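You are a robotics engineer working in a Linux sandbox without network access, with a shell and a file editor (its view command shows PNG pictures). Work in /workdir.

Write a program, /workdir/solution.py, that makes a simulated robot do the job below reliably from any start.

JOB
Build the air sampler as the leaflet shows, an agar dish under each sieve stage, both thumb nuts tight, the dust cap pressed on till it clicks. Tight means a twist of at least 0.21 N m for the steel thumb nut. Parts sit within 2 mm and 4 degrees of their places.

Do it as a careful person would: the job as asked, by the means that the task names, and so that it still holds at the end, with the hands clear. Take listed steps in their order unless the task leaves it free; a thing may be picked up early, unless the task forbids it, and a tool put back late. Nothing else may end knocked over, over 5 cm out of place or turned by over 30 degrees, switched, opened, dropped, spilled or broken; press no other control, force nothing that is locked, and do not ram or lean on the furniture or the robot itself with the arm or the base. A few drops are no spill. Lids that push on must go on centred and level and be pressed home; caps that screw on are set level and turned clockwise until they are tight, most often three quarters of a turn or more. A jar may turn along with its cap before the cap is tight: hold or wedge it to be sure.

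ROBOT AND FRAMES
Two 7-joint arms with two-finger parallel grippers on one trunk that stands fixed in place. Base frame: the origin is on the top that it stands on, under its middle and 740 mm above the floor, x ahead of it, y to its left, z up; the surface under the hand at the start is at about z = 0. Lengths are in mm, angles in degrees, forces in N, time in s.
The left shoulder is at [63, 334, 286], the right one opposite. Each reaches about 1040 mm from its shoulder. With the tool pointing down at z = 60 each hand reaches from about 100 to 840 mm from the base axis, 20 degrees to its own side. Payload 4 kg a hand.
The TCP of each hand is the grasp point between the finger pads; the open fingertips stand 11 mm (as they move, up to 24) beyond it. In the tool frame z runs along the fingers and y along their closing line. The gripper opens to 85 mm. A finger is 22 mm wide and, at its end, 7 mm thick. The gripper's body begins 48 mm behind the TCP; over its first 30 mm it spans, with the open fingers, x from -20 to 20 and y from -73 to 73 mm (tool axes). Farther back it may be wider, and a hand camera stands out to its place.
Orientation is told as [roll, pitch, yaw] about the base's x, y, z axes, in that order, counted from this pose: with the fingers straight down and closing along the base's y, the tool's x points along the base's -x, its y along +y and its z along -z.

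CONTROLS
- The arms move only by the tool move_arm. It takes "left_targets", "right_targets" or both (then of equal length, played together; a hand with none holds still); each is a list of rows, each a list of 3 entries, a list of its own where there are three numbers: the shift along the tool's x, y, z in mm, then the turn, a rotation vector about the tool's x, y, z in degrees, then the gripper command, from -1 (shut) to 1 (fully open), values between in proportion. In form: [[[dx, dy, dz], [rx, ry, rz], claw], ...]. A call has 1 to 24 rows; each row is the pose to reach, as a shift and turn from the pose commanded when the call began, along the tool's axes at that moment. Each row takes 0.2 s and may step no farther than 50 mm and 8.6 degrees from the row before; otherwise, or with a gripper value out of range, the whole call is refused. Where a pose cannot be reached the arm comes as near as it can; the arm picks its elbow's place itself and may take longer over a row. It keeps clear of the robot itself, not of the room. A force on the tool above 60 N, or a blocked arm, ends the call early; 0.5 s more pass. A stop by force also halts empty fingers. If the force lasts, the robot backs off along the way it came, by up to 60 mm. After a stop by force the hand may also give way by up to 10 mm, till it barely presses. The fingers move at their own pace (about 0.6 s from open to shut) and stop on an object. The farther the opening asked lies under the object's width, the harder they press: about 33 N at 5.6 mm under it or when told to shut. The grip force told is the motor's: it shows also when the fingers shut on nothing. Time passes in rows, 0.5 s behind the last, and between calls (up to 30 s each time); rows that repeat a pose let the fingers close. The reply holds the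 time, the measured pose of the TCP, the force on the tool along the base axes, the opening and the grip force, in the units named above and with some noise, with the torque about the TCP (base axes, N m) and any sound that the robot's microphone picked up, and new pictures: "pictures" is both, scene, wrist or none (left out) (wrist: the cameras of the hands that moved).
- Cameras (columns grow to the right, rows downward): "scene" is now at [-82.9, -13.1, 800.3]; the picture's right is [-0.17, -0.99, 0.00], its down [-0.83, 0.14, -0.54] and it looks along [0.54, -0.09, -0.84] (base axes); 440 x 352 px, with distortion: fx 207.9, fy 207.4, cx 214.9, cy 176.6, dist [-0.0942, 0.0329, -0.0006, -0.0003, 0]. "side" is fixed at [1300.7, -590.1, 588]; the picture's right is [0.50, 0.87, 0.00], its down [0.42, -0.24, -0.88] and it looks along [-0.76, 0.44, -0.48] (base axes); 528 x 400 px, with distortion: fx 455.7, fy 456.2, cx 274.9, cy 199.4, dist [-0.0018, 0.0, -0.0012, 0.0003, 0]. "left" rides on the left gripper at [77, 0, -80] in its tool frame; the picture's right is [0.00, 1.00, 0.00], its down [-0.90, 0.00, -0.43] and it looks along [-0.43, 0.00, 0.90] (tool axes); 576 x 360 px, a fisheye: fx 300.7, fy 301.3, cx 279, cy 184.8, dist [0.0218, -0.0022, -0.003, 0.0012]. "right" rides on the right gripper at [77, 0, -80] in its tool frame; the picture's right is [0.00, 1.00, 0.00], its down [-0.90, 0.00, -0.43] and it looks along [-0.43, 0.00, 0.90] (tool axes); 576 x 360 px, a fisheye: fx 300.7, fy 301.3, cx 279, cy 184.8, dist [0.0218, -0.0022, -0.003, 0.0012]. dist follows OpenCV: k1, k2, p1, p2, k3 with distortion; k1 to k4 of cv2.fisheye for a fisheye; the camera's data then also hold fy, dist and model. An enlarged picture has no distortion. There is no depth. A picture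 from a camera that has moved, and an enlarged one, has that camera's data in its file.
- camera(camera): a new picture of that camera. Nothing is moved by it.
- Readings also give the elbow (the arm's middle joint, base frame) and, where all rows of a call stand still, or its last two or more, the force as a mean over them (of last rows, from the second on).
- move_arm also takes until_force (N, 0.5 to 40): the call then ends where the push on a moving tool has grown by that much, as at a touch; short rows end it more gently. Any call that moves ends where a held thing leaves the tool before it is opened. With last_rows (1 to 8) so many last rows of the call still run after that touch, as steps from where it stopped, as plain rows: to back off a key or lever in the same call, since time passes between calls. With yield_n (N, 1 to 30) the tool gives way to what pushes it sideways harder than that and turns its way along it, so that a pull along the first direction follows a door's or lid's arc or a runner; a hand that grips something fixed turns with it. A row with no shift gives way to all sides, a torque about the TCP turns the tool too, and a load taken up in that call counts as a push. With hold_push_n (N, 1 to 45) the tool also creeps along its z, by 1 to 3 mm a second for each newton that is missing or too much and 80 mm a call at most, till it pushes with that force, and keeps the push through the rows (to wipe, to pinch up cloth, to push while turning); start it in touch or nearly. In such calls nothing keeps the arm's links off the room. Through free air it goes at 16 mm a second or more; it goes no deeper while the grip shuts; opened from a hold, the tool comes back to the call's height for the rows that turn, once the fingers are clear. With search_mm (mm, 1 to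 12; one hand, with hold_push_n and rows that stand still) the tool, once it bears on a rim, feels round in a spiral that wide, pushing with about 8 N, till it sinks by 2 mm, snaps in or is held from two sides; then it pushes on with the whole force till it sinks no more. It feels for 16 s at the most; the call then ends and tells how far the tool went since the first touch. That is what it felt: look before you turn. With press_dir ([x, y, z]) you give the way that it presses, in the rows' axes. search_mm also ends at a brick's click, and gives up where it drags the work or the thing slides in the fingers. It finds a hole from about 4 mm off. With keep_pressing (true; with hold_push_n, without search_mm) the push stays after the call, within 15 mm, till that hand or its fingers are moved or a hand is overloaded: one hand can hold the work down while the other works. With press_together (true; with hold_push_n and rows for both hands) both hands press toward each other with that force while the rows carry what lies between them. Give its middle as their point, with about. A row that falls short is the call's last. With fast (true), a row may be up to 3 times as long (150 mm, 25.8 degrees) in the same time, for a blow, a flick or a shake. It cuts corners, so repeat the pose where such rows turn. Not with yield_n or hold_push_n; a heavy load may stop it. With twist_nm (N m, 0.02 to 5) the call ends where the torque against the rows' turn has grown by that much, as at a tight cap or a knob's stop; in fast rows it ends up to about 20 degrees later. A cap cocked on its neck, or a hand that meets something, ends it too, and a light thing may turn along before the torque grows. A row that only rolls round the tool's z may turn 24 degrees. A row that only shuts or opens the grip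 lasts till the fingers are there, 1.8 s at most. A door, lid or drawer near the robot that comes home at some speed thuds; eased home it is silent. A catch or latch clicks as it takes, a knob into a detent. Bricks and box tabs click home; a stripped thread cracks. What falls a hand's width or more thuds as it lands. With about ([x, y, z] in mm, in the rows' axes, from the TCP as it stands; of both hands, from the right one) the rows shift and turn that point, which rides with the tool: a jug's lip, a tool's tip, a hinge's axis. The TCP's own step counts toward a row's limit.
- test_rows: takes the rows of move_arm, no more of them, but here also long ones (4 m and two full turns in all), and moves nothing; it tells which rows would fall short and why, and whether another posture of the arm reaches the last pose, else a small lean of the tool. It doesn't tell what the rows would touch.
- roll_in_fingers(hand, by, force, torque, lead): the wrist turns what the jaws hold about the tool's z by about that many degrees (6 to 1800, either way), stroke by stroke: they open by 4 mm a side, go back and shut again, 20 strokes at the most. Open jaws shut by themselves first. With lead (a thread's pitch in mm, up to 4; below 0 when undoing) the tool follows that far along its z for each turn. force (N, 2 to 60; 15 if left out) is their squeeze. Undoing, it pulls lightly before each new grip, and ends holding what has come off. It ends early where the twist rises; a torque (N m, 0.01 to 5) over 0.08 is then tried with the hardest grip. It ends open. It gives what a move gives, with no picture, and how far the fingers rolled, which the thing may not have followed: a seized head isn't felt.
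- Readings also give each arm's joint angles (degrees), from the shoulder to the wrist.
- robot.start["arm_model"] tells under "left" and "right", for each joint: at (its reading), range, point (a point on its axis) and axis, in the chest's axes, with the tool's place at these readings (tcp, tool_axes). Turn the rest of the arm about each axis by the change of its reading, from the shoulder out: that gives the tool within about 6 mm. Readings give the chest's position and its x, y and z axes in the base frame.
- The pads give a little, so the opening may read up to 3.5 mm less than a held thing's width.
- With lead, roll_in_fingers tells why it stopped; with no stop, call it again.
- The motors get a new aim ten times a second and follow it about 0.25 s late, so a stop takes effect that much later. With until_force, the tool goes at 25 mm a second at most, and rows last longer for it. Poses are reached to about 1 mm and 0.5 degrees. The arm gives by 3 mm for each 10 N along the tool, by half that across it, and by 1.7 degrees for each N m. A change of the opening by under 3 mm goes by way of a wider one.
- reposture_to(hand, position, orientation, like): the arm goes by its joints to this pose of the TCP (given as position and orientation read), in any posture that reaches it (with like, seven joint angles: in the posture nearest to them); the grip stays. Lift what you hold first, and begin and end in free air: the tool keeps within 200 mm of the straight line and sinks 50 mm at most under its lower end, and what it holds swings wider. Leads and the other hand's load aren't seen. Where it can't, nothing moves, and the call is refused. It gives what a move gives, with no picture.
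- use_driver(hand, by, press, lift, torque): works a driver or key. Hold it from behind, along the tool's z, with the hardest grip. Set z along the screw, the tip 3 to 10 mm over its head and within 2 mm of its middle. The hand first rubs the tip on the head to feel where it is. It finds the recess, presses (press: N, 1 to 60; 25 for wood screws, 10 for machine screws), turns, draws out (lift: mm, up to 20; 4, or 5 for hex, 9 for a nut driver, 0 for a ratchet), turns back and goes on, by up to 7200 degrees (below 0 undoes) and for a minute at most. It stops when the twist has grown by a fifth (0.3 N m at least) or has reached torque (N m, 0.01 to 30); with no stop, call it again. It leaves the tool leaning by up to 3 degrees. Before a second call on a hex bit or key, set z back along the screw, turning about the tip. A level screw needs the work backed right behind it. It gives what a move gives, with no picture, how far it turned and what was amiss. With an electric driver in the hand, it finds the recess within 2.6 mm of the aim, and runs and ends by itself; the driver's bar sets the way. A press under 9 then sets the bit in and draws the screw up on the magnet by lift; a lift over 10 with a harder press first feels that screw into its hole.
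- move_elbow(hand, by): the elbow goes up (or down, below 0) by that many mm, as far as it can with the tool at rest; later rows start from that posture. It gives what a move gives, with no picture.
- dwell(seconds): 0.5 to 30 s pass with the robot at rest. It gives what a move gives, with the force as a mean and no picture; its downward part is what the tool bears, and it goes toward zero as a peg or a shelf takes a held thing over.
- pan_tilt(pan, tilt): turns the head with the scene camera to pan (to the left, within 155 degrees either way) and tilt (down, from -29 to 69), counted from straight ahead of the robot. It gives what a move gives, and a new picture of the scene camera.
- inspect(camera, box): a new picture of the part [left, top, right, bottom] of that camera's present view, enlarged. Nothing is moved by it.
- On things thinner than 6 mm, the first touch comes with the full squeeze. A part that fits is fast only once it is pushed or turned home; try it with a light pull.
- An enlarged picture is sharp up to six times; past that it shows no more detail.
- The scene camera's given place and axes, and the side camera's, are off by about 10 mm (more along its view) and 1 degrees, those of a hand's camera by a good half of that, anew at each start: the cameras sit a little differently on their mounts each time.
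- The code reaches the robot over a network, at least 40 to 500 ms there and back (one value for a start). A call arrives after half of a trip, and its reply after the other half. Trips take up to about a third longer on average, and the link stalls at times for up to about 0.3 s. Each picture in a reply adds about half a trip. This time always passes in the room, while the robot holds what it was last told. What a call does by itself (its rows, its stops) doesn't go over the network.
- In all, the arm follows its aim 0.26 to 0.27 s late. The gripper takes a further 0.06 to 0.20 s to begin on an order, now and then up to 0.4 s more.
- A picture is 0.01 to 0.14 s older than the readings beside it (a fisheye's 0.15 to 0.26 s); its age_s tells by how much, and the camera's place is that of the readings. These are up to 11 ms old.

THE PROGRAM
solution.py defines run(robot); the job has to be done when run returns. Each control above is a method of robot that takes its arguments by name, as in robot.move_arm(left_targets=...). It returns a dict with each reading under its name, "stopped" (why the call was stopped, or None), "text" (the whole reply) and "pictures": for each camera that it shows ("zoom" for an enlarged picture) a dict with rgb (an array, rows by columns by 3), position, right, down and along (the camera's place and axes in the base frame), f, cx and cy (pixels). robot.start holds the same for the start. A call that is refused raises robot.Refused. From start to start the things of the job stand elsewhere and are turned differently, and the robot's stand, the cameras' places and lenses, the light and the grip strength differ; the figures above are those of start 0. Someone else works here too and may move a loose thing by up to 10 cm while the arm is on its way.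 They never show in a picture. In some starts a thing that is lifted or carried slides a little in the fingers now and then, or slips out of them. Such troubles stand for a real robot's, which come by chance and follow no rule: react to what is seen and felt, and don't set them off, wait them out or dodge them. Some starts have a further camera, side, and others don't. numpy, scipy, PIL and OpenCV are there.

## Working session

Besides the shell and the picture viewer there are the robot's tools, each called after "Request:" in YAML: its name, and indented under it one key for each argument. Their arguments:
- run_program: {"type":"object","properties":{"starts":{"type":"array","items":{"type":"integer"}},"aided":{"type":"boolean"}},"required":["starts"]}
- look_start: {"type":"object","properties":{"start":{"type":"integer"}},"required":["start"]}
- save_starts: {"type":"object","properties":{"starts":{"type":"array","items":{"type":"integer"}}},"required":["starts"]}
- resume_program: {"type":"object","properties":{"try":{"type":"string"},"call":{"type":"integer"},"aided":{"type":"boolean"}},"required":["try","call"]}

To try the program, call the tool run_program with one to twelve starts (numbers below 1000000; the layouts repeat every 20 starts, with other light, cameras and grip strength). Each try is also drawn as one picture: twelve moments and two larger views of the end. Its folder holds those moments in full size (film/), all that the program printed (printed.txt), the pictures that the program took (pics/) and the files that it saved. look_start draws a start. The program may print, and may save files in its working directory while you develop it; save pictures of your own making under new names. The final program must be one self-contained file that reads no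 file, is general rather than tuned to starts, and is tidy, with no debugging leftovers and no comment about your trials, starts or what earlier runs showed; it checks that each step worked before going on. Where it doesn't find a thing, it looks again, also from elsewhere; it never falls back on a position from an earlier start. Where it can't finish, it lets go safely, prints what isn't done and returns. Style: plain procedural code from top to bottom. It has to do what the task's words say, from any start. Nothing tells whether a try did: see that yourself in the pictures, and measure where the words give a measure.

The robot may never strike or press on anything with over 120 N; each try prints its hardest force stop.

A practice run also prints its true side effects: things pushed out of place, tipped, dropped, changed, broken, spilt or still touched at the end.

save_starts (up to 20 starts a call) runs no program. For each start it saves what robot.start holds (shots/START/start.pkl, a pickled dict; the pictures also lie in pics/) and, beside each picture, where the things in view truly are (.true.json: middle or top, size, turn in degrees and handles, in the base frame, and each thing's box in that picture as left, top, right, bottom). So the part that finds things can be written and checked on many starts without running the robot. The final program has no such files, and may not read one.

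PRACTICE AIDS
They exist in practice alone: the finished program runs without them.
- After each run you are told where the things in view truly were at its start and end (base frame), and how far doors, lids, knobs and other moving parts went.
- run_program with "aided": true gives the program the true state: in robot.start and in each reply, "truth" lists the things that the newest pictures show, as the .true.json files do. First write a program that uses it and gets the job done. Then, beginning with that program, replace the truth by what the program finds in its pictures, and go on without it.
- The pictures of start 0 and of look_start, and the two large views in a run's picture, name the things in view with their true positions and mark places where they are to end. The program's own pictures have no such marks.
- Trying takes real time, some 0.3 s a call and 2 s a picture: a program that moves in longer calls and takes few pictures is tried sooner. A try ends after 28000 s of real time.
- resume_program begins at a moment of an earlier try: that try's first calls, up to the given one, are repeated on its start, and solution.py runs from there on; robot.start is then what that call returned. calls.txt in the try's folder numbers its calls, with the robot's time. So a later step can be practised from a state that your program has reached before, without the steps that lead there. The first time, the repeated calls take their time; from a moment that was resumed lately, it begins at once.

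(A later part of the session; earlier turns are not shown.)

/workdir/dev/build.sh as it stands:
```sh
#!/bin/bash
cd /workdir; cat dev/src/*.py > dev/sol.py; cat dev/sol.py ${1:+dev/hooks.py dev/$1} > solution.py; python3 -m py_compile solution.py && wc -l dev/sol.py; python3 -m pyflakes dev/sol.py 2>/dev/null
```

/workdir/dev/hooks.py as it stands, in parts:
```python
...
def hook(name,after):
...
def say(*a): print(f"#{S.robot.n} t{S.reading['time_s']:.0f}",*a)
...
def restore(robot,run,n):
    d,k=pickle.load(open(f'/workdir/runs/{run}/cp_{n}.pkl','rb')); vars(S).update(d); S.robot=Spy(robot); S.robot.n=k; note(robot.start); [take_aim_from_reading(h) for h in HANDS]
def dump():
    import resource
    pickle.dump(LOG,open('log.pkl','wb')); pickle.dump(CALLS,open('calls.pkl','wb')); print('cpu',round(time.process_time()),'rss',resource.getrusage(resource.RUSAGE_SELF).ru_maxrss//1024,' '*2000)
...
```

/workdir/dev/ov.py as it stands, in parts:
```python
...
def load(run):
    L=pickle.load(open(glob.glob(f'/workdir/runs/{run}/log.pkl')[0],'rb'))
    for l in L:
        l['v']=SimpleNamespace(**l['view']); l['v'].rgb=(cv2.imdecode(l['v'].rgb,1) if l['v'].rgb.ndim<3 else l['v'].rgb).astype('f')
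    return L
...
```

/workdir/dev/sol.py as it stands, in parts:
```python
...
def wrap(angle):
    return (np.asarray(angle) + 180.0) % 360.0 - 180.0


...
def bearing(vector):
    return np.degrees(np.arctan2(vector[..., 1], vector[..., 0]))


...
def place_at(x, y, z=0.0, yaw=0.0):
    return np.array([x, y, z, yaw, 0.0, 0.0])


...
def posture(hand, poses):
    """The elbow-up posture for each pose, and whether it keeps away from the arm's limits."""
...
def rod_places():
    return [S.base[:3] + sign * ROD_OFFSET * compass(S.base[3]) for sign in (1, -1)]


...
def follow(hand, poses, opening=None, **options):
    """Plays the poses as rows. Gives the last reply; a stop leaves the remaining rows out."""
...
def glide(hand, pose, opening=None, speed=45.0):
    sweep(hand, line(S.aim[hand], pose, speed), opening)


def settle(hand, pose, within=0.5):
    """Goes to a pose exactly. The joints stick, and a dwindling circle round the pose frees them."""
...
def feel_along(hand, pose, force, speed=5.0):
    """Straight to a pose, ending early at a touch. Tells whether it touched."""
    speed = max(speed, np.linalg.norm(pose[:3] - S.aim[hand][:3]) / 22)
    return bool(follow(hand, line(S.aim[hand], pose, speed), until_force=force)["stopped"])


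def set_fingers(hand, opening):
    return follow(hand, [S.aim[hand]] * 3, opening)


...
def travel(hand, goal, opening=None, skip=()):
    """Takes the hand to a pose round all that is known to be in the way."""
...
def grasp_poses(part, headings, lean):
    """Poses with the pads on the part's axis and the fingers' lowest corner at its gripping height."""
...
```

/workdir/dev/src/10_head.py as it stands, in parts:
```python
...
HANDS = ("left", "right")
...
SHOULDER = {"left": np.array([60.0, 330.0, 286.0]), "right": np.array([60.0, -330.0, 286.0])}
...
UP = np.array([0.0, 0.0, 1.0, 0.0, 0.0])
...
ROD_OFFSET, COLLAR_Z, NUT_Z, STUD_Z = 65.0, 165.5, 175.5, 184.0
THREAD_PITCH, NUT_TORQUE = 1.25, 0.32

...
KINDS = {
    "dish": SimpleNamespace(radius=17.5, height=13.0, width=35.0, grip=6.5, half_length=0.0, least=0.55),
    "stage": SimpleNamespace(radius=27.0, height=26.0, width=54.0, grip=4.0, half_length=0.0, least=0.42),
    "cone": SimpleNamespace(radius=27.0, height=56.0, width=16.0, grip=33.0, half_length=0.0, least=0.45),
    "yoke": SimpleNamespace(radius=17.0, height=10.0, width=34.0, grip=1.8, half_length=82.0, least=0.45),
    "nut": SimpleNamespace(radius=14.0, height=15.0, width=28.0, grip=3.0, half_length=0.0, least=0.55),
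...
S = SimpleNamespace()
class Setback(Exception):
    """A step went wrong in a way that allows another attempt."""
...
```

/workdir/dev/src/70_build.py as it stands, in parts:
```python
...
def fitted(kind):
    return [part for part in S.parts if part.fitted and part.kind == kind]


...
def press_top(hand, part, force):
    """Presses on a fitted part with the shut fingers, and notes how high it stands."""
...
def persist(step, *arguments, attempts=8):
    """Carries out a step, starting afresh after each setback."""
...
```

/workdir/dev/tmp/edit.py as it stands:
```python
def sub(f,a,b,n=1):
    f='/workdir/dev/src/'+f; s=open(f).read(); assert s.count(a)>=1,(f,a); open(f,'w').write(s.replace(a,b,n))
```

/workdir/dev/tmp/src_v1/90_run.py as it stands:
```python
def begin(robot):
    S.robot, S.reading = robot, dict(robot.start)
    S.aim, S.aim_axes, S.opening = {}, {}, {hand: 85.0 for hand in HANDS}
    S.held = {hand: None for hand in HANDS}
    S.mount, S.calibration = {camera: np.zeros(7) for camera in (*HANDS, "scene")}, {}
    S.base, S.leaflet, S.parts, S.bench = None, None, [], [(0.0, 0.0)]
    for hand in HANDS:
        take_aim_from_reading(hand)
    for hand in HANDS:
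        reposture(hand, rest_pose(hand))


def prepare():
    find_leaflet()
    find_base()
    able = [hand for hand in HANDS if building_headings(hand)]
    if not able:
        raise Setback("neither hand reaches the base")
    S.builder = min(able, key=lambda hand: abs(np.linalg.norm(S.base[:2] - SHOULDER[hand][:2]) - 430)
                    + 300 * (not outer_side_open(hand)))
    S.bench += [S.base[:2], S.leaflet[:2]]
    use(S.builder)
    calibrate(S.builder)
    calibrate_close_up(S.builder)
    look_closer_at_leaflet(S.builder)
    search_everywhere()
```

```bash
cd /workdir/dev; cat src/60_handle.py src/70_build.py
```

```text
# ---------------------------------------------------------------- picking up

def backed_off(poses, distance):
    return poses - distance * np.concatenate([tool_axes(poses)[..., 2], 0 * poses[..., :2]], -1)


def foot_of(part):
    """Where the part would stand if it were set upright about the height at which the pads take it."""
    taken = (KINDS[part.kind].grip + 6) * UP[:3]
    return placed(taken, part.place) - taken


def grasp_poses(part, headings, lean):
    """Poses with the pads on the part's axis and the fingers' lowest corner at its gripping height."""
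    kind, side = KINDS[part.kind], -1 if lean < 0 else 1
    poses = np.c_[np.zeros((len(headings), 3)), headings, np.full(len(headings), lean)]
    axes = tool_axes(poses)
    corner = foot_of(part) + kind.grip * UP[:3] - side * 11 * max(1 - abs(lean) / 45, 0) ** 2 * compass(poses[:, 3])
    poses[:, :3] = corner + side * 11 * axes[..., 0] - fingertip(kind.width) * axes[..., 2]
    return poses


def grasps(hand, part, lean, skew=0):
    """Clear grasps of the part with this lean, the roomiest first. Skew turns the fingers off the yoke's length."""
    kind, things = KINDS[part.kind], obstacles(hand, [part], other_parked=True)
    headings = np.arange(0.0, 360, 10)
    if kind.half_length:
        headings = part.place[3] + np.unique([skew, -skew, 180 + skew, 180 - skew])
    width = kind.width / np.cos(np.radians(skew)) + 22 * np.tan(np.radians(skew))
    found = []
    for pose in grasp_poses(part, headings, lean):
        way = np.array([backed_off(pose, distance) for distance in (0, 20, 45, LOOK_BACK)] + [pose + 45 * UP])
        arm = posture(hand, way)
        if not arm.good.all():
            continue
        for opening in (width + 16, width + 8):
            gap = clearance(hand, way, opening, things).min()
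            if gap > 4:
                merit = min(gap, 25) + opening - width - 0.06 * arm.turned[0]
                found.append(SimpleNamespace(hand=hand, pose=pose, opening=opening, skew=skew, merit=merit))
                break
    return sorted(found, key=lambda grasp: -grasp.merit)


def grasp_choices(part):
    """Grasps by preference: upright by the building hand, else leaning as little as may be."""
    skews = (0, 15, 30, 42) if KINDS[part.kind].half_length else (0,)
    options = [(hand, lean, skew) for hand in HANDS for lean in (0, 8, -8, 16, -16, 24, -24, 32, -32, 40, 48, 55) for skew in skews]

    def effort(option):
        hand, lean, skew = option
        return abs(lean) + skew + (0 if hand == S.builder else 10 if outer_side_open(hand) else 200)

    for hand, lean, skew in sorted(options, key=effort):
        yield from grasps(hand, part, lean, skew)[:3]


def approach(part):
    """Brings a hand to where it looks down its fingers at the part, and gives the grasp."""
    for _, grasp in zip(range(6), grasp_choices(part)):
        if grasp.hand not in S.calibration:
            search(grasp.hand)
        use(grasp.hand)
        try:
            travel(grasp.hand, backed_off(grasp.pose, LOOK_BACK), 85.0)
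            return grasp
        except Blocked:
            continue
    raise Setback(f"the {part.name} cannot be reached")


def close_up(hand, kind, place):
    size = KINDS[kind]
    return zoom(hand, place[:3] + size.height / 2 * UP[:3], max(size.radius, size.half_length, size.height / 2) + 14)


def locate(hand, part, reach):
    """Measures the part's place in a close picture. Tells whether it is within reach of where it was thought."""
    view = close_up(hand, part.kind, part.place)
    place = fit(view, part.kind, part.place, reach, turn=4.0 * (part.kind in OBLONGS))
    found = support(view, part.kind, place) > CLEAR_SUPPORT
    if found:
        part.place = place
    return found


def pick_up(part):
    """Takes the part off the bench and gives the hand that holds it."""
    grasp, kind = approach(part), KINDS[part.kind]
    hand, heading, lean = grasp.hand, grasp.pose[3], grasp.pose[4]
    if on_bench(part):
        take_stock(hand, part.place, 125)
    if not known(part):
        search_near(hand, part.place)
        raise Setback(f"the {part.name} is not where it was")
    choices = [choice for choice in grasps(hand, part, lean, grasp.skew) if abs(wrap(choice.pose[3] - heading)) < 25]
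    if not choices:
        raise Setback(f"the {part.name} needs another grasp")
    grasp, yaw = choices[0], part.place[3]
    glide(hand, backed_off(grasp.pose, 34 if part.kind != "cone" else 40), grasp.opening)
    if not locate(hand, part, 6):
        if not on_bench(part):
            lose_track(part)
        raise Setback(f"the {part.name} is not where it was")
    heading = grasp.pose[3] + (wrap(2 * (part.place[3] - yaw)) / 2 if kind.half_length else 0)
    pose = grasp_poses(part, [heading], lean)[0]
    settle(hand, backed_off(pose, kind.height - kind.grip + 6), 1.2)
    if feel_along(hand, pose, 7.0, 3.0):
        raise Setback(f"the fingers met something on the way to the {part.name}")
    width = set_fingers(hand, 0.0)[hand + "_gripper_width"]
    if not -4 < width - kind.width < (12 if grasp.skew else 2):
        raise Setback(f"the fingers closed to {width:.0f} mm on the {part.name}")
    hold_as_placed(hand, part, place_at(*foot_of(part), heading))
    S.held[hand].origin[1] = 0.0
    forget(part)
    glide(hand, pose + 30 * UP, speed=12.0)
    return hand


# ---------------------------------------------------------------- putting down

def look_at_load(hand):
    """Measures how the part sits between the fingers. It is taken to have slid or tipped only if that fits clearly better."""
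    kind, expected = S.held[hand].part.kind, held_place(hand)
    view, turn = close_up(hand, kind, expected), 3.0 * (kind in OBLONGS)
    tip = tipping(kind, measured(hand)[1][:, 1])
    place = fit(view, kind, expected, 2.5, turn=turn)
    place = better_of(view, kind, place, fit(view, kind, expected - 2 * ALONG_Z, 6.0, 6.0, turn / 3))
    if support(view, kind, place) < CLEAR_SUPPORT + 0.1:
        place = better_of(view, kind, place, fit(view, kind, expected - 2 * ALONG_Z, 5.0, 6.0, tip=tip))
    hold_as_placed(hand, S.held[hand].part, place)


def better_of(view, kind, plain, other):
    return other if support(view, kind, other) > support(view, kind, plain) + 0.04 else plain


def carry_pose(held, spot, heading):
    """The pose that holds the part upright with its underside at the spot."""
    upright = held.axes[:, 2]
    lean = np.degrees(np.arctan2(upright[0], -upright[2]))
    pose = np.r_[0.0, 0.0, 0.0, heading, lean if abs(lean) > 1.0 else 0.0]
    pose[:3] = spot[:3] - tool_axes(pose) @ held.origin
    return pose


def release(hand, z):
    """Lets go of the part, which stands at this height, and lifts the fingers off it."""
    part, place = S.held[hand].part, held_place(hand)
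    part.place, S.held[hand] = place_at(*place[:2], z, place[3]), None
    S.parts.append(part)
    set_fingers(hand, S.reading[hand + "_gripper_width"] + 14)
    glide(hand, S.aim[hand] + 38 * UP, speed=15.0)


def free_spots(hand):
    """Poses that put the held part on a free piece of bench where the building hand can take it upright."""
    held, things = S.held[hand], obstacles(hand)
    kind = KINDS[held.part.kind]
    spots = lattice((-100, -600, 0), (900, 600, 0), 25)[:, :3]
    spots = spots[Delaunay(np.array(S.bench)).find_simplex(spots[:, :2]) >= 0]
    room = distances(spots + 5 * UP[:3], things).min(1) - max(kind.radius, kind.half_length)
    costs = (0.15 * np.abs(np.linalg.norm(spots - SHOULDER[S.builder] * [1, 1, 0], axis=1) - 430)
             + 0.03 * np.linalg.norm(spots - S.aim[hand][:3], axis=1) - np.minimum(room, 55))
    for spot in spots[np.argsort(costs)][np.sort(np.flatnonzero(room[np.argsort(costs)] > 8))][:150]:
        for turn in (0, 30, -30, 60, -60, 90, -90):
            pose = carry_pose(held, spot, bearing(spot - SHOULDER[hand]) + turn)
            way = np.array([pose, pose + 60 * UP])
            if posture(hand, way).good.all() and clearance(hand, way, kind.width + 14, things, held).min() > 10:
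                there = SimpleNamespace(kind=held.part.kind, place=place_at(*spot, pose[3]))
                if grasps(S.builder, there, 0):
                    yield spot, pose[3]
                    break


def set_aside(hand):
    """Puts the held part down on the bench."""
    for _, (spot, heading) in zip(range(5), free_spots(hand)):
        try:
            travel(hand, carry_pose(S.held[hand], spot + 16 * UP[:3], heading))
        except Blocked:
            continue
        feel_along(hand, carry_pose(S.held[hand], spot - 8 * UP[:3], heading), 3.0, 2.0)
        return release(hand, 0.0)
    raise Setback("there is no free spot on the bench")


# ---------------------------------------------------------------- building

def building_headings(hand):
    """The headings in which the hand fits down between the tie rods, the easiest first."""
    headings = S.base[3] + np.array([40.0, -40.0, 140.0, -140.0])
    arms = [posture(hand, np.array([np.r_[S.base[:2], z, heading, 0] for z in (50, 150, 250)])) for heading in headings]
    return [headings[i] for i in np.argsort([arm.turned[0] for arm in arms]) if arms[i].good.all()]


def fitted(kind):
    return [part for part in S.parts if part.fitted and part.kind == kind]


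def seat_for(kind):
    """Where the next part of this kind belongs, how far above that it first meets something, and the hand's heading."""
    hand, stages = S.builder, fitted("stage")
    below = stages[-1].place if stages else S.base
    heading = building_headings(hand)[0]
    if kind in ("dish", "stage", "cone"):
        centre = below[:2] + np.clip(S.base[:2] - below[:2], -0.5, 0.5)
        return np.r_[centre, SEAT_Z + STAGE_PITCH * len(stages)], 5.0 if kind == "dish" else 13.0, heading
    cone = fitted("cone")[0]
    along = min((S.base[3], S.base[3] + 180), key=lambda turn: posture(hand, np.r_[S.base[:2], 190, turn, 0]).turned)
    if kind == "yoke":
        return np.r_[(cone.place[:2] + S.base[:2]) / 2, COLLAR_Z], 26.0, along
    if kind == "nut":
        rod = rod_places()[len(fitted("nut"))]
        return np.r_[rod[:2], NUT_Z], 9.0, bearing(rod - SHOULDER[hand]) + 100
    return np.r_[cone.place[:2], cone.place[2] + KINDS["cone"].height - 12], 12.0, heading


def in_place(part):
    """Whether the part sits level in its place; a nut or the cap need only rest there, to be turned or pressed home."""
    kind, (seat, entry, heading) = KINDS[part.kind], seat_for(part.kind)
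    above = part.place[2] - seat[2] - (entry if part.kind in ("nut", "cap") else 0)
    askew = abs(wrap(2 * (part.place[3] - heading))) / 2 if kind.half_length else 0
    return (np.linalg.norm(part.place[:2] - seat[:2]) < 2.5 and part.place[2] > seat[2] - 2.5 and above < 1.5
            and askew < 4 and kind.radius * np.radians(np.hypot(*part.place[4:])) < 1.3)


def ease_off(hand):
    """Takes the push off what the hand bears on: the arm gives by 0.3 mm for each newton."""
    take_aim_from_reading(hand)
    for _ in range(3):
        push = S.reading[hand + "_contact_force"][2]
        if abs(push) > 3.0:
            follow(hand, [S.aim[hand] + 0.3 * push * UP] * 2)
            take_aim_from_reading(hand)


def line_up(hand, seat, entry, heading):
    """Holds the part just over where it first meets something, and gives the pose that has it on its seat."""
    look_at_load(hand)
    pose = carry_pose(S.held[hand], seat, heading)
    settle(hand, pose + (entry + 2.5) * UP)
    return pose


def lower_onto(hand, seat, pose):
    """Lowers the held part onto its seat, feeling round for it if need be. Tells whether it got there.

    The yoke may bind on the studs while it is held, and slides home once it is let go.
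    """
    def seated():
        return held_place(hand)[2] - seat[2] < (8.0 if S.held[hand].part.kind == "yoke" else 1.3)

    push = np.clip(0.4 * S.reading[hand + "_gripper_force"], 5.0, 9.0)
    feel_along(hand, pose - 6 * UP, push, 1.0)
    if not seated():
        follow(hand, [S.aim[hand]] * 4, hold_push_n=push, search_mm=4.0)
    home = seated()
    ease_off(hand)
    return home


def start_thread(hand, seat, pose):
    """Sets the held nut on its stud and turns it under a light push. Tells whether it then holds against a pull."""
    if not feel_along(hand, pose + 3 * UP, 4.0, 0.7):
        return False
    turned = S.aim[hand] - np.linspace(0, 210, 29)[1:, None] * [0, 0, 0, 1, 0]
    for half in np.split(turned, 2):
        if follow(hand, half, hold_push_n=4.0, twist_nm=0.15)["stopped"]:
            break
    ease_off(hand)
    holds = feel_along(hand, S.aim[hand] + 11 * UP, 4.0, 0.5)
    ease_off(hand)
    return holds


def press_on(hand, seat, pose):
    """Presses the held cap onto the inlet, no harder than the grip bears. Tells whether it went down on it."""
    S.clicked = False
    feel_along(hand, pose - 9 * UP, 17.0, 1.2)
    home = held_place(hand)[2] - seat[2] < 1.5
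    ease_off(hand)
    return home


def put_in_place(hand):
    """Fits the held part, lets go of it, and looks whether it sits where it should."""
    part = S.held[hand].part
    seat, entry, heading = seat_for(part.kind)
    fit_on = {"nut": start_thread, "cap": press_on}.get(part.kind, lower_onto)
    for _ in range(3):
        travel(hand, carry_pose(S.held[hand], seat + (entry + 12) * UP[:3], heading))
        if fit_on(hand, seat, line_up(hand, seat, entry, heading)):
            break
        glide(hand, S.aim[hand] + (seat[2] + entry + 12 - held_place(hand)[2]) * UP, speed=8.0)
    else:
        raise Setback(f"the {part.name} does not go into its place")
    if part.kind == "nut":
        release(hand, held_place(hand)[2])
    else:
        release(hand, seat[2])
        if not (locate(hand, part, 4) and in_place(part)):
            lose_track(part)
            raise Setback(f"the {part.name} is not in its place")
    part.fitted = True


def choose(name):
    """The loose part of this name to take next: a surely seen one near the base that has given no trouble."""
    if name not in [part.name for part in loose_parts()]:
        search_everywhere(name)
    parts = [part for part in loose_parts() if part.name == name]
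    if not parts:
        raise Setback(f"no {name} is to be seen")
    return min(parts, key=lambda part: np.linalg.norm(part.place[:2] - S.base[:2]) + 200 * part.failures
               + 600 * (part.score < KINDS[part.kind].least + 0.08) + 5000 * on_bench(part))


def fetch_and_fit(name):
    """Takes a part to its place. One that the building hand cannot take squarely is first put where it can."""
    part = choose(name)
    part.failures += 1
    if in_place(part):
        part.fitted = True
        return
    for _ in range(4):
        level = on_bench(part)
        hand = pick_up(part)
        if level and hand == S.builder and S.aim[hand][4] == 0:
            put_in_place(hand)
            return
        set_aside(hand)
    raise Setback(f"the {name} cannot be taken upright")


def press_top(hand, part, force):
    """Presses on a fitted part with the shut fingers, and notes how high it stands."""
    reach = KINDS[part.kind].height + fingertip(0.0)
    top = np.r_[part.place[:2], part.place[2] + reach, bearing(part.place[:3] - SHOULDER[hand]), 0.0]
    travel(hand, top + 20 * UP)
    set_fingers(hand, 0.0)
    if not feel_along(hand, top - 18 * UP, force, 1.2):
        raise Setback(f"the {part.name} is not where it was fitted")
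    ease_off(hand)
    part.place[2] = measured(hand)[0][2] - reach
    glide(hand, S.aim[hand] + 25 * UP, speed=10.0)


def screw_home(index):
    """Rolls a nut between the fingers till the twist rises, and feels whether it has run down onto the yoke."""
    hand, nut = S.builder, fitted("nut")[index]
    pose = grasp_poses(nut, [bearing(nut.place[:3] - SHOULDER[hand])], 0)[0]
    travel(hand, pose + 25 * UP, KINDS["nut"].width + 14)
    settle(hand, pose + 15 * UP, 0.8)
    if feel_along(hand, pose, 7.0, 3.0):
        raise Setback("the fingers met something on the way to the nut")
    for _ in range(5):
        reply = note(S.robot.roll_in_fingers(hand=hand, by=1800, torque=NUT_TORQUE, lead=THREAD_PITCH))
        tight = "torque asked for" in (reply["stopped"] or "")
        if reply["stopped"]:
            break
    take_aim_from_reading(hand)
    glide(hand, S.aim[hand] + 32 * UP, reply[hand + "_gripper_width"], 12.0)
    press_top(hand, nut, 3.0)
    if not tight or nut.place[2] > NUT_Z + 1.5:
        raise Setback("the nut is not tight on the yoke")


def press_home():
    """Presses harder on the cap if it has not clicked yet."""
    if not S.clicked:
        press_top(S.builder, fitted("cap")[0], 35.0)
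    if not S.clicked:
        raise Setback("the cap has not clicked")


# ---------------------------------------------------------------- recovering

def withdraw(hand):
    """Frees the hand from whatever its fingers stand round or on."""
    take_aim_from_reading(hand)
    if clearance(hand, S.aim[hand][None], 85.0, obstacles(hand))[0] < 15:
        if S.held[hand] is None:
            set_fingers(hand, max(S.opening[hand], S.reading[hand + "_gripper_width"] + 10))
        glide(hand, backed_off(S.aim[hand], 45), speed=10.0)


def recover():
    """After a setback: frees the hands, puts down what they hold, and finds what has fallen."""
    for hand in HANDS:
        withdraw(hand)
        if S.held[hand] is not None:
            set_aside(hand)
    if S.stray is not None:
        find_stray()


def persist(step, *arguments, attempts=8):
    """Carries out a step, starting afresh after each setback."""
    for attempt in range(attempts):
        try:
            if attempt:
                recover()
            return step(*arguments)
        except (Setback, S.robot.Refused) as setback:
            print(setback)
    raise Setback("giving up")
```

```bash
cd /workdir/dev; cat src/90_run.py hooks.py t_5.py t_7.py; cat ev.sh sh.sh
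```

```text
# ---------------------------------------------------------------- the job

def begin(robot):
    S.robot, S.reading = robot, dict(robot.start)
    S.lens = robot.start["pictures"]
    S.aim, S.aim_axes, S.rests, S.opening = {}, {}, {}, {hand: 85.0 for hand in HANDS}
    S.held, S.stray, S.clicked = {hand: None for hand in HANDS}, None, False
    S.mount, S.calibration = {camera: np.zeros(7) for camera in (*HANDS, "scene")}, {}
    S.base, S.leaflet, S.parts, S.bench = None, None, [], [(0.0, 0.0)]
    for hand in HANDS:
        take_aim_from_reading(hand)


def raise_arms():
    for hand in HANDS:
        reposture(hand, rest_pose(hand))


def choose_builder():
    able = [hand for hand in HANDS if building_headings(hand)]
    if not able:
        raise Setback("neither hand reaches the base")
    S.builder = min(able, key=lambda hand: abs(np.linalg.norm(S.base[:2] - SHOULDER[hand][:2]) - 430)
                    + 300 * (not outer_side_open(hand)))
    S.bench += [S.base[:2], S.leaflet[:2]]


def prepare():
    """Finds the leaflet, the base and the parts, and calibrates the building hand's camera."""
    for step in (raise_arms, find_leaflet, find_base, choose_builder):
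        persist(step, attempts=2)
    for step in (use, calibrate, calibrate_close_up, look_closer_at_leaflet):
        persist(step, S.builder, attempts=3)
    search_everywhere()


def clear_hands():
    recover()
    for hand in HANDS:
        park(hand)


def run(robot):
    begin(robot)
    work = [(f"fit the {name}", fetch_and_fit, name) for name in STEPS[:-1]]
    work += [(f"tighten nut {index + 1}", screw_home, index) for index in (0, 1, 0)]
    work += [("fit the cap", fetch_and_fit, "cap"), ("press the cap till it clicks", press_home)]
    try:
        prepare()
        while work:
            persist(*work[0][1:])
            work.pop(0)
    except Setback:
        print("Not done:", ", ".join(step[0] for step in work))
    try:
        persist(clear_hands, attempts=3)
    except Setback:
        print("Not done: park the hands")


# ---- development hooks
import pickle,time,traceback,functools,os
np.set_printoptions(suppress=True,linewidth=220,precision=2)
LOG=[]; CALLS=[]; cv2.setNumThreads(1)
class Spy:
    def __init__(s,r): s.r=r; s.start=r.start; s.Refused=r.Refused; s.n=0; s.truth=[]; s.drop_in=None
    def __getattr__(s,k):
        f=getattr(s.r,k)
        def g(**a):
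            cut=False
            if k=='move_arm' and s.drop_in is not None:
                key=[x for x in a if 'targets' in x][0]; rows=a[key]
                if s.drop_in<len(rows):
                    rows=(rows+[rows[-1]]*5)[:min(24,s.drop_in+5)]; a[key]=[[r[0],r[1],min(1,r[2]+.45) if i>=s.drop_in else r[2]] for i,r in enumerate(rows)]; cut=True; s.drop_in=None
                else: s.drop_in-=len(rows)
            o=f(**a); s.n+=1
            if cut: o['stopped']='EMULATED: the held thing left the tool'
            CALLS.append((s.n,k,a,{x:y for x,y in o.items() if x not in('pictures','text','truth')}))
            if o.get('truth'): s.truth=o['truth']; watch(s)
            if k in('roll_in_fingers','move_elbow','dwell') or o.get('stopped') or any(x in a for x in('until_force','hold_push_n','twist_nm')) or o.get('heard'):
                h=a.get('hand') or ('left' if 'left_targets' in a else 'right')
                extra={x:y for x,y in o.items() if not x.startswith(('left','right','chest','head','stopped')) and x not in('pictures','text','truth','time_s','stopped')}
                print(f"   #{s.n} t{o.get('time_s')} {k}",{x:y for x,y in a.items() if 'targets' not in x},'stop:',(o.get('stopped') or '')[:75],'p',o.get(h+'_position'),'F',o.get(h+'_contact_force'),'T',o.get(h+'_torque'),'w',o.get(h+'_gripper_width'),extra or '')
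            return o
        return g
SEEN={}
def watch(s):
    if not hasattr(S,'held'): return
    for t in s.truth:
        c=np.array(t['centre']); L=SEEN.setdefault(t['name'],[]); many=5 if 'dish' in t['name'] else 2 if 'nut' in t['name'] else 1
        if any(np.linalg.norm(c-a)<2.5 and abs(t.get('tilt',0)-b)<4 for a,b in L): continue
        if any(S.held[h] is not None and np.linalg.norm(measured(h)[0]-c)<60 for h in HANDS): continue
        near_base=S.base is not None and np.linalg.norm(c[:2]-S.base[:2])<70 and t.get('tilt',0)<3
        mine=any(np.linalg.norm(p.place[:2]-c[:2])<6 for p in S.parts) and t.get('tilt',0)<3
        rest=abs(c[2]-t["size"][2]/2)<1.6 or t.get("tilt",0)>5
        if len(L)>=many and not mine and rest: print(f'   #{s.n} TRUTH NEW',t['name'],t['centre'],'tilt',t.get('tilt'))
        L.append((c,t.get('tilt',0)))
def true_near(kind,p):
    T=[t for t in S.robot.truth if kind in t['name']]
    if not T: return None
    t=min(T,key=lambda t:np.linalg.norm(np.array(t['centre'])-p[:3])); return np.r_[np.array(t['centre'])-[0,0,KINDS[kind].height/2]-p[:3],wrap(2*(t['yaw']-p[3]))/2 if kind=='yoke' else 0]
def hook(name,after):
    f=globals()[name]
    @functools.wraps(f)
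    def g(*a,**k):
        o=f(*a,**k)
        try: after(o,*a,**k)
        except Exception as e: print('HOOK FAILED',name,repr(e))
        return o
    globals()[name]=g
def say(*a): print(f"#{S.robot.n} t{S.reading['time_s']:.0f}",*a)
def _zoom(o,hand,target,radius):
    o.n=S.robot.n; LAST[0]=o
    LOG.append(dict(n=o.n,view={k:(cv2.imencode('.png',v.astype('u1'))[1] if k=='rgb' else v) for k,v in vars(o).items()},target=np.array(target),radius=radius,mount=S.mount[hand].copy(),base=None if S.base is None else S.base.copy(),why=traceback.extract_stack()[-3].name,truth=S.robot.truth))
LAST=[None]
hook('zoom',_zoom)
hook('find_leaflet',lambda o:say('leaflet',S.leaflet[[0,1,3]]))
hook('look_closer_at_leaflet',lambda o,h:say('leaflet',S.leaflet[[0,1,3]]))
hook('find_base',lambda o:say('base',S.base[:4]))
hook('calibrate',lambda o,h:say('calib',h,len(S.calibration[h]),S.mount[h],S.base[:4]))
hook('calibrate_close_up',lambda o,h:say('calib2',h,len(S.calibration[h]),S.mount[h],S.base[:4]))
hook('take_stock',lambda o,h,c,r:say('stock',h,c[:2].round(),r,len(S.parts),'missing',missing() if r>130 else ''))
hook('approach',lambda o,p:say('APPROACH',p.name,o.hand,o.pose.round(),'open',round(o.opening),'skew',o.skew,'merit',round(o.merit,1)))
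def _loc(o,h,p,r):
    LOG[-1].update(kind=p.kind,place=p.place.copy(),ok=o); say('locate',p.name,o,p.place[:4],'sup',round(support(LAST[0],p.kind,p.place),2),'true-',true_near(p.kind,p.place))
hook('locate',_loc)
def _load(o,h):
    hd=S.held[h]; pl=held_place(h); LOG[-1].update(kind=hd.part.kind,place=pl); say('load',hd.origin,'up',np.degrees(hd.axes[:2,2]),'sup',round(support(LAST[0],hd.part.kind,pl),2),'true-',true_near(hd.part.kind,pl))
hook('look_at_load',_load)
hook('pick_up',lambda o,p:say('picked',S.held[o].origin,'w',S.reading[o+'_gripper_width'],'f',S.reading[o+'_gripper_force']))
hook('settle',lambda o,h,p,*a:say('settle err',np.r_[(measured_pose(h)-p)[:3],wrap((measured_pose(h)-p)[3:])]))
hook('start_thread',lambda o,h,seat,*a:say('thread',o,'off',(held_place(h)[:3]-seat)))
hook('press_on',lambda o,h,seat,*a:say('pressed',o,S.clicked,'off',(held_place(h)[:3]-seat)))
hook('press_top',lambda o,h,p,f:say('top',p.name,p.place[:3],'clicked',S.clicked))
hook('fetch_and_fit',lambda o,n:checkpoint(n))
hook('prepare',lambda o:checkpoint('prepared'))
_recover=recover
def recover():
    if S.base is not None: checkpoint('RECOVER')
    _recover()
hook('lower_onto',lambda o,h,seat,*a:say('lowered',o,'off',(held_place(h)[:3]-seat),'seat',seat))
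def checkpoint(tag):
    d={k:v for k,v in vars(S).items() if k!='robot'}
    d['calibration']={h:[] for h in d['calibration']}
    pickle.dump((d,S.robot.n),open(f'cp_{S.robot.n}.pkl','wb')); say('CHECKPOINT',tag)
def restore(robot,run,n):
    d,k=pickle.load(open(f'/workdir/runs/{run}/cp_{n}.pkl','rb')); vars(S).update(d); S.robot=Spy(robot); S.robot.n=k; note(robot.start); [take_aim_from_reading(h) for h in HANDS]
def dump():
    import resource
    pickle.dump(LOG,open('log.pkl','wb')); pickle.dump(CALLS,open('calls.pkl','wb')); print('cpu',round(time.process_time()),'rss',resource.getrusage(resource.RUSAGE_SELF).ru_maxrss//1024,' '*2000)
def _fallen(o,views,part,reach):
    LOG[-1].update(kind=part.kind,place=o); say('FALLEN',part.name,'guess',part.place[:3].round(),'found',o,'true-',None if o is None else true_near(part.kind,o))
hook('fallen_in',_fallen)
_run=run
def run(robot):
    try: _run(Spy(robot))
    except Exception: traceback.print_exc(file=__import__('sys').stdout)
    say('END'); dump()
def run(robot):
    try:
        d=[(r,n) for r,n in (('018_start39',361),('018_start41',474)) if abs(pickle.load(open(f'/workdir/runs/{r}/cp_{n}.pkl','rb'))[0]['reading']['right_position'][0]-robot.start['right_position'][0])<3][0]
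        restore(robot,*d); hand=S.builder; nut=fitted('nut')[0]
        out=bearing(nut.place[:3]-SHOULDER[hand])
        pose=grasp_poses(SimpleNamespace(kind='nut',place=place_at(*rod_places()[0][:2],NUT_Z+1.5)),[out+75],0)[0]
        travel(hand,pose+30*UP,40.); settle(hand,pose+22*UP,0.8); feel_along(hand,pose,7.,3.)
        H=np.array([0,0,0,1.,0]); total=0
        def show(r): say(total,r['stopped'] and r['stopped'][:90],r[hand+'_position'],'F',r[hand+'_contact_force'],'T',r[hand+'_torque'],r[hand+'_gripper_width'],r[hand+'_gripper_force'],'el',np.linalg.norm(posture(hand,pose).elbow-r[hand+'_elbow']).round(),r[hand+'_orientation'][2])
        for k in range(11):
            set_fingers(hand,0.); r=follow(hand,pose-np.linspace(0,150,8)[:,None]*H,twist_nm=0.12); total+=150; show(r)
            set_fingers(hand,38.); sweep(hand,np.linspace(S.aim[hand],S.aim[hand]*[1,1,1,0,1]+H*(S.aim[hand][3]+wrap(pose[3]-75-S.aim[hand][3])+75),8)); glide(hand,pose)
        for k in range(4):
            set_fingers(hand,0.)
            for a in range(10,151,10):
                r=follow(hand,[pose-(a-5)*H,pose-a*H]); total+=10
                if abs(r[hand+'_torque'][2])>0.05 or a==150: show(r)
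                if abs(r[hand+'_torque'][2])>0.33: break
            else:
                set_fingers(hand,38.); glide(hand,pose); continue
            break
        for tw,pace in((0.27,4),(0.27,7.5)):
            set_fingers(hand,38.); glide(hand,pose); set_fingers(hand,0.)
            show(follow(hand,pose-np.arange(0,60,pace)[:,None]*H,twist_nm=tw)); say('turned',wrap(pose[3]-measured_pose(hand)[3]))
    except Exception: traceback.print_exc(file=__import__('sys').stdout)
    say('END'); dump()
#!/bin/bash
# only the unusual events of runs
for d in "$@"; do echo "== $(basename $d)"; grep -v -E "TRUTH NEW.*[0-9][0-9]\.0\] tilt [01]$|settle err|stock |move_elbow|APPROACH|picked|CHECKPOINT|calib|leaflet \[|base \[|locate [a-z]+ True|lowered True|load \[|^ +#[0-9]+ t[0-9.]+ (move_arm \{'(until_force|hold_push_n': 4)|roll_in)|thread True|pressed True True|top nut" $d/printed.txt | sed -E 's/ +/ /g; s/\[ /[/g; s/ \]/]/g' | cut -c1-${W:-170} | uniq -c | sed -E 's/^ +1 //' | head -${N:-14}; done
#!/bin/bash
# compact log
grep -v -E "settle err|stock .* 125|move_elbow|'until_force': 7.0} stop:  p" /workdir/runs/$1/printed.txt | sed -E 's/ +/ /g; s/\[ /[/g; s/ \]/]/g; s/stop: stopped in row [0-9]+ \((left|right) hand\): the force on the tool changed[^[]*p \[/STOP [/; s/move_arm //; s/until_force/uf/' | cut -c1-${2:-150}
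```

```bash
cd /workdir/dev; ls ../runs | tail -20; for d in ../runs/020_*; do echo $d; grep -v "settle err" $d/printed.txt | cut -c1-260 | tail -32; done
```

```text
017_start28
017_start29
017_start30
017_start32
017_start33
017_start34
018_start37
018_start39
018_start41
018_start42
018_start43
018_start46
018_start47
018_start48
018_start50
018_start53
018_start55
018_start58
019_start39
020_start39
../runs/020_start39
   #376 t1007.8 move_arm {'twist_nm': 0.12} stop:  p [515.6, -186.1, 204.3] F [1.0, -2.6, 2.1] T [0.09, -0.05, 0.03] w 27.0 
#376 t1008 300 None [515.6, -186.1, 204.3] F [1.0, -2.6, 2.1] T [0.09, -0.05, 0.03] 27.0 42.2 el 221.0 122.4
   #381 t1018.7 move_arm {'twist_nm': 0.12} stop:  p [515.0, -185.1, 204.0] F [1.7, -2.5, 0.5] T [-0.02, -0.17, 0.02] w 26.8 
#381 t1019 450 None [515.0, -185.1, 204.0] F [1.7, -2.5, 0.5] T [-0.02, -0.17, 0.02] 26.8 42.3 el 225.0 122.3
   #386 t1029.5 move_arm {'twist_nm': 0.12} stop:  p [515.2, -185.4, 203.8] F [-2.3, -5.4, -0.3] T [0.01, 0.09, -0.01] w 26.8 
#386 t1030 600 None [515.2, -185.4, 203.8] F [-2.3, -5.4, -0.3] T [0.01, 0.09, -0.01] 26.8 41.7 el 225.0 122.4
   #391 t1041.2 move_arm {'twist_nm': 0.12} stop:  p [515.6, -185.8, 203.1] F [4.2, -4.0, -0.2] T [0.08, -0.06, 0.03] w 26.5 
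#391 t1041 750 None [515.6, -185.8, 203.1] F [4.2, -4.0, -0.2] T [0.08, -0.06, 0.03] 26.5 41.6 el 223.0 122.4
   #396 t1052.3 move_arm {'twist_nm': 0.12} stop:  p [515.5, -186.0, 204.4] F [4.2, -4.2, 0.3] T [-0.09, 0.12, 0.02] w 27.0 
#396 t1052 900 None [515.5, -186.0, 204.4] F [4.2, -4.2, 0.3] T [-0.09, 0.12, 0.02] 27.0 41.9 el 223.0 122.3
   #401 t1063.1 move_arm {'twist_nm': 0.12} stop:  p [515.6, -186.1, 203.5] F [3.8, -3.4, 0.4] T [0.09, -0.18, 0.03] w 26.5 
#401 t1063 1050 None [515.6, -186.1, 203.5] F [3.8, -3.4, 0.4] T [0.09, -0.18, 0.03] 26.5 41.6 el 223.0 122.6
   #406 t1074.6 move_arm {'twist_nm': 0.12} stop:  p [515.7, -185.9, 203.3] F [1.4, -5.3, -0.3] T [0.01, -0.08, 0.02] w 26.8 
#406 t1075 1200 None [515.7, -185.9, 203.3] F [1.4, -5.3, -0.3] T [0.01, -0.08, 0.02] 26.8 41.9 el 223.0 122.1
   #411 t1086.3 move_arm {'twist_nm': 0.12} stop:  p [515.5, -185.6, 203.9] F [0.8, -5.4, 0.1] T [-0.01, -0.28, 0.06] w 27.5 
#411 t1086 1350 None [515.5, -185.6, 203.9] F [0.8, -5.4, 0.1] T [-0.01, -0.28, 0.06] 27.5 41.6 el 220.0 122.5
   #416 t1097.3 move_arm {'twist_nm': 0.12} stop:  p [515.7, -186.4, 203.9] F [-0.2, -1.7, -0.3] T [0.0, -0.17, 0.03] w 27.3 
#416 t1097 1500 None [515.7, -186.4, 203.9] F [-0.2, -1.7, -0.3] T [0.0, -0.17, 0.03] 27.3 41.5 el 223.0 122.6
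   #421 t1108.1 move_arm {'twist_nm': 0.12} stop:  p [515.6, -186.0, 203.0] F [2.1, -1.9, -0.7] T [-0.01, -0.2, 0.03] w 26.9 
#421 t1108 1650 None [515.6, -186.0, 203.0] F [2.1, -1.9, -0.7] T [-0.01, -0.2, 0.03] 26.9 41.9 el 222.0 122.7
#440 t1134 1800 None [515.3, -185.4, 203.9] F [2.9, -3.4, 0.5] T [0.01, 0.04, 0.01] 27.0 41.7 el 16.0 122.6
#458 t1160 1950 None [515.8, -186.1, 202.6] F [2.3, -4.6, -0.7] T [-0.01, -0.28, -0.01] 26.8 42.1 el 14.0 122.5
#463 t1171 1970 None [515.4, -184.1, 204.5] F [3.2, 2.1, 2.2] T [0.06, 0.07, 0.12] 26.8 42.1 el 91.0 -107.2
#464 t1172 1980 None [515.3, -184.4, 204.5] F [1.4, 0.3, 1.9] T [0.02, 0.01, 0.4] 26.9 41.8 el 87.0 -117.0
   #468 t1179.0 move_arm {'twist_nm': 0.27} stop: stopped in row 4 (right hand): the torque grew by the amount asked; the com p [515.1, -184.0, 203.4] F [1.5, -0.2, -0.2] T [0.05, -0.09, -0.1] w 27.6 
#468 t1179 1980 stopped in row 4 (right hand): the torque grew by the amount asked; the commanded pose is  [515.1, -184.0, 203.4] F [1.5, -0.2, -0.2] T [0.05, -0.09, -0.1] 27.6 41.7 el 102.0 -91.6
#468 t1179 turned 4.266696588495677
   #472 t1184.5 move_arm {'twist_nm': 0.27} stop: stopped in row 3 (right hand): the torque grew by the amount asked; the com p [515.1, -184.6, 203.9] F [0.0, -1.9, 1.3] T [0.03, 0.09, -0.22] w 26.8 
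#472 t1184 1980 stopped in row 3 (right hand): the torque grew by the amount asked; the commanded pose is  [515.1, -184.6, 203.9] F [0.0, -1.9, 1.3] T [0.03, 0.09, -0.22] 26.8 41.1 el 102.0 -91.3
#472 t1184 turned 3.9670456539915904
#472 t1184 END
cpu 2 rss 99                                                                                                                                                                                                                                                        
```

```bash
cd /workdir/dev; cat > tmp/e1.py <<'EOF'
import sys; sys.path.insert(0,'/workdir/dev/tmp')
from edit import sub
s=open('/workdir/dev/src/70_build.py').read()
a=s.index('def screw_home'); b=s.index('def press_home')
new='''def turned_clockwise(pose, angles):
    return pose - np.asarray(angles, float)[..., None] * [0.0, 0.0, 0.0, 1.0, 0.0]


def tighten(hand, pose):
    """Turns the nut between the fingers on in small steps, and gives the twist that it bears."""
    twists = [0.0, 0.0]
    for angle in np.arange(2.5, 60, 2.5):
        twists.append(follow(hand, [turned_clockwise(pose, angle)] * 3)[hand + "_torque"][2])
        if twists[-1] > NUT_TORQUE:
            return twists[-1]
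    return np.minimum(twists[1:], twists[:-1]).max()


def screw_home(index):
    """Runs a nut down its stud stroke by stroke, tightens it, and feels whether it sits on the yoke."""
    hand, nut, rod = S.builder, fitted("nut")[index], rod_places()[index]
    low = SimpleNamespace(kind="nut", place=place_at(*rod[:2], NUT_Z + 1.5))
    pose, opening = grasp_poses(low, [bearing(rod - SHOULDER[hand]) + 75], 0)[0], KINDS["nut"].width + 11
    travel(hand, pose + 30 * UP, opening)
    settle(hand, pose + 22 * UP, 0.8)
    if feel_along(hand, pose, 7.0, 3.0):
        raise Setback("the fingers met something on the way to the nut")
    twist, seated = 0.0, nut.place[2] < NUT_Z + 1.5
    for _ in range(24):
        if abs(set_fingers(hand, 0.0)[hand + "_gripper_width"] - KINDS["nut"].width) > 4:
            raise Setback("the nut is not between the fingers")
        if seated:
            twist, seated = tighten(hand, pose), False
        else:
            seated = bool(follow(hand, turned_clockwise(pose, np.linspace(0, 150, 21)), twist_nm=0.12)["stopped"])
        set_fingers(hand, opening)
        if twist > LEAST_NUT_TORQUE:
            break
        glide(hand, pose)
    glide(hand, S.aim[hand] + 32 * UP, speed=12.0)
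    press_top(hand, nut, 3.0)
    if twist <= LEAST_NUT_TORQUE or nut.place[2] > NUT_Z + 1.5:
        raise Setback("the nut is not tight on the yoke")


'''
open('/workdir/dev/src/70_build.py','w').write(s[:a]+new+s[b:])
sub('70_build.py','''    turned = S.aim[hand] - np.linspace(0, 210, 29)[1:, None] * [0, 0, 0, 1, 0]
    for half in np.split(turned, 2):''','''    for half in np.split(turned_clockwise(S.aim[hand], np.linspace(7.5, 210, 28)), 2):''')
sub('10_head.py','THREAD_PITCH, NUT_TORQUE = 1.25, 0.32','NUT_TORQUE, LEAST_NUT_TORQUE = 0.31, 0.24')
# move turned_clockwise to geometry
s=open('/workdir/dev/src/70_build.py').read()
a=s.index('def turned_clockwise'); b=s.index('def tighten')
fn=s[a:b]; s=s[:a]+s[b:]
s=s.replace('def start_thread',fn+'def start_thread')
open('/workdir/dev/src/70_build.py','w').write(s)
EOF
python3 tmp/e1.py; grep -n "THREAD_PITCH" src/*; cat >> hooks.py <<'EOF'
hook('tighten',lambda o,h,p:say('TIGHTEN',round(o,2),'turned',wrap(p[3]-S.aim[h][3]).round(),'grip',S.reading[h+'_gripper_force'],'el',np.linalg.norm(posture(h,p).elbow-S.reading[h+'_elbow']).round()))
EOF
cat > t_8.py <<'EOF'
def resume(robot,options):
    for r,n in options:
        d=pickle.load(open(f'/workdir/runs/{r}/cp_{n}.pkl','rb'))[0]
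        if all(np.abs(np.array(d['reading'][h+'_position'])-robot.start[h+'_position']).max()<3 for h in HANDS): return restore(robot,r,n)
    raise Exception('no checkpoint')
def run(robot):
    try:
        resume(robot,(('018_start39',361),('018_start41',474),('018_start47',454)))
        for i in (0,1,0): persist(screw_home,i)
    except Exception: traceback.print_exc(file=__import__('sys').stdout)
    say('END'); dump()
EOF
./build.sh t_8.py; ls ../runs/018_start41/cp_* ../runs/018_start47/cp_* ../runs/018_start55/cp_*; grep -n CHECKPOINT ../runs/018_start55/printed.txt | tail -8
```

```text
1699 dev/sol.py
../runs/018_start41/cp_109.pkl
../runs/018_start41/cp_118.pkl
../runs/018_start41/cp_152.pkl
../runs/018_start41/cp_179.pkl
../runs/018_start41/cp_194.pkl
../runs/018_start41/cp_227.pkl
../runs/018_start41/cp_254.pkl
../runs/018_start41/cp_291.pkl
../runs/018_start41/cp_306.pkl
../runs/018_start41/cp_318.pkl
../runs/018_start41/cp_344.pkl
../runs/018_start41/cp_383.pkl
../runs/018_start41/cp_410.pkl
../runs/018_start41/cp_438.pkl
../runs/018_start41/cp_456.pkl
../runs/018_start41/cp_474.pkl
../runs/018_start41/cp_507.pkl
../runs/018_start41/cp_508.pkl
../runs/018_start41/cp_509.pkl
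../runs/018_start41/cp_510.pkl
../runs/018_start41/cp_511.pkl
../runs/018_start41/cp_512.pkl
../runs/018_start41/cp_513.pkl
../runs/018_start41/cp_514.pkl
../runs/018_start41/cp_515.pkl
../runs/018_start41/cp_516.pkl
../runs/018_start41/cp_73.pkl
../runs/018_start41/cp_94.pkl
../runs/018_start47/cp_130.pkl
../runs/018_start47/cp_146.pkl
../runs/018_start47/cp_167.pkl
../runs/018_start47/cp_183.pkl
../runs/018_start47/cp_201.pkl
../runs/018_start47/cp_217.pkl
../runs/018_start47/cp_256.pkl
../runs/018_start47/cp_297.pkl
../runs/018_start47/cp_332.pkl
../runs/018_start47/cp_368.pkl
../runs/018_start47/cp_377.pkl
../runs/018_start47/cp_398.pkl
../runs/018_start47/cp_418.pkl
../runs/018_start47/cp_454.pkl
../runs/018_start47/cp_460.pkl
../runs/018_start47/cp_470.pkl
../runs/018_start47/cp_471.pkl
../runs/018_start47/cp_483.pkl
../runs/018_start47/cp_493.pkl
../runs/018_start47/cp_543.pkl
../runs/018_start47/cp_72.pkl
../runs/018_start47/cp_93.pkl
../runs/018_start55/cp_113.pkl
../runs/018_start55/cp_129.pkl
../runs/018_start55/cp_146.pkl
../runs/018_start55/cp_173.pkl
../runs/018_start55/cp_189.pkl
../runs/018_start55/cp_204.pkl
../runs/018_start55/cp_236.pkl
../runs/018_start55/cp_263.pkl
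../runs/018_start55/cp_279.pkl
../runs/018_start55/cp_296.pkl
../runs/018_start55/cp_316.pkl
../runs/018_start55/cp_352.pkl
../runs/018_start55/cp_380.pkl
../runs/018_start55/cp_381.pkl
../runs/018_start55/cp_382.pkl
../runs/018_start55/cp_383.pkl
../runs/018_start55/cp_384.pkl
../runs/018_start55/cp_385.pkl
../runs/018_start55/cp_386.pkl
../runs/018_start55/cp_387.pkl
../runs/018_start55/cp_388.pkl
../runs/018_start55/cp_389.pkl
../runs/018_start55/cp_40.pkl
../runs/018_start55/cp_69.pkl
../runs/018_start55/cp_98.pkl
254:#384 t1294 CHECKPOINT RECOVER
256:#385 t1295 CHECKPOINT RECOVER
258:#386 t1296 CHECKPOINT RECOVER
261:#387 t1297 CHECKPOINT RECOVER
263:#388 t1298 CHECKPOINT RECOVER
264:#388 t1298 CHECKPOINT RECOVER
266:#389 t1300 CHECKPOINT RECOVER
267:#389 t1300 CHECKPOINT RECOVER
```

Request:
resume_program:
  try: "018_start41"
  call: 474
  aided: true

```text
start 41: the program crashed; ended at 1241 s after 0 calls; force stops 1, the hardest at 60 N; side effects: none; picture: runs/021_start41/film.png
truly, at the start (base frame, mm): agar dish middle [363.0, 75.0, 7.0], turned -43.0 degrees; blue sieve stage middle [320.0, -4.0, 13.0], turned -147.0 degrees; agar dish middle [267.0, 181.0, 7.0], turned 97.0 degrees; green sieve stage middle [56.0, 211.0, 13.0], turned 31.0 degrees; agar dish middle [225.0, 380.0, 7.0], turned 91.0 degrees; yellow sieve stage middle [237.0, -330.0, 13.0], turned -53.0 degrees; agar dish middle [208.0, 479.0, 7.0], turned 54.0 degrees; orange sieve stage middle [343.0, -232.0, 13.0], turned -94.0 degrees; agar dish middle [365.0, 401.0, 7.0], turned 85.0 degrees; red sieve stage middle [157.0, -238.0, 13.0], turned -29.0 degrees; inlet cone middle [299.0, 373.0, 28.0], turned -180.0 degrees; black yoke middle [127.0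, -89.0, 5.0], turned 152.0 degrees; steel thumb nut middle [106.0, 96.0, 8.0], turned 73.0 degrees; steel thumb nut middle [284.0, 79.0, 8.0], turned -21.0 degrees; white dust cap middle [139.0, 206.0, 8.0], turned -135.0 degrees
truly, at the end (base frame, mm): agar dish middle [325.0, 49.0, 7.0], turned -79.0 degrees; blue sieve stage middle [185.0, 50.0, 43.0], turned -147.0 degrees; agar dish middle [184.0, 50.0, 37.0], turned 78.0 degrees; green sieve stage middle [56.0, 211.0, 13.0], turned 31.0 degrees; agar dish middle [387.0, -58.0, 7.0], turned -12.0 degrees; yellow sieve stage middle [355.0, -28.0, 13.0], turned -34.0 degrees; agar dish middle [208.0, 479.0, 7.0], turned 54.0 degrees; orange sieve stage middle [343.0, -232.0, 13.0], turned -94.0 degrees; agar dish middle [319.0, 11.0, 7.0], turned -11.0 degrees; red sieve stage middle [351.0, -21.0, 36.0], turned -81.0 degrees; inlet cone middle [299.0, 373.0, 28.0], turned -180.0 degrees; black yoke middle [127.0, -89.0, 5.0], turned 152.0 degrees; steel thumb nut middle [106.0, 96.0, 8.0], turned 73.0 degrees; steel thumb nut middle [284.0, 79.0, 8.0], turned -21.0 degrees; white dust cap middle [139.0, 206.0, 8.0], turned -135.0 degrees; sampler leaflet middle [-199.0, -12.0, 133.0], turned 80.0 degrees
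Traceback (most recent call last):
  File "solution.py", line 1803, in run
    resume(robot,(('018_start39',361),('018_start41',474),('018_start47',454)))
    ~~~~~~^^^^^^^^^^^^^^^^^^^^^^^^^^^^^^^^^^^^^^^^^^^^^^^^^^^^^^^^^^^^^^^^^^^^^
  File "solution.py", line 1800, in resume
    raise Exception('no checkpoint')
Exception: no checkpoint
Traceback (most recent call last):
  File "solution.py", line 1806, in run
    say('END'); dump()
    ~~~^^^^^^^
  File "solution.py", line 1752, in say
    def say(*a): print(f"#{S.robot.n} t{S.reading['time_s']:.0f}",*a)
                           ^^^^^^^
AttributeError: 'types.SimpleNamespace' object has no attribute 'robot'
```

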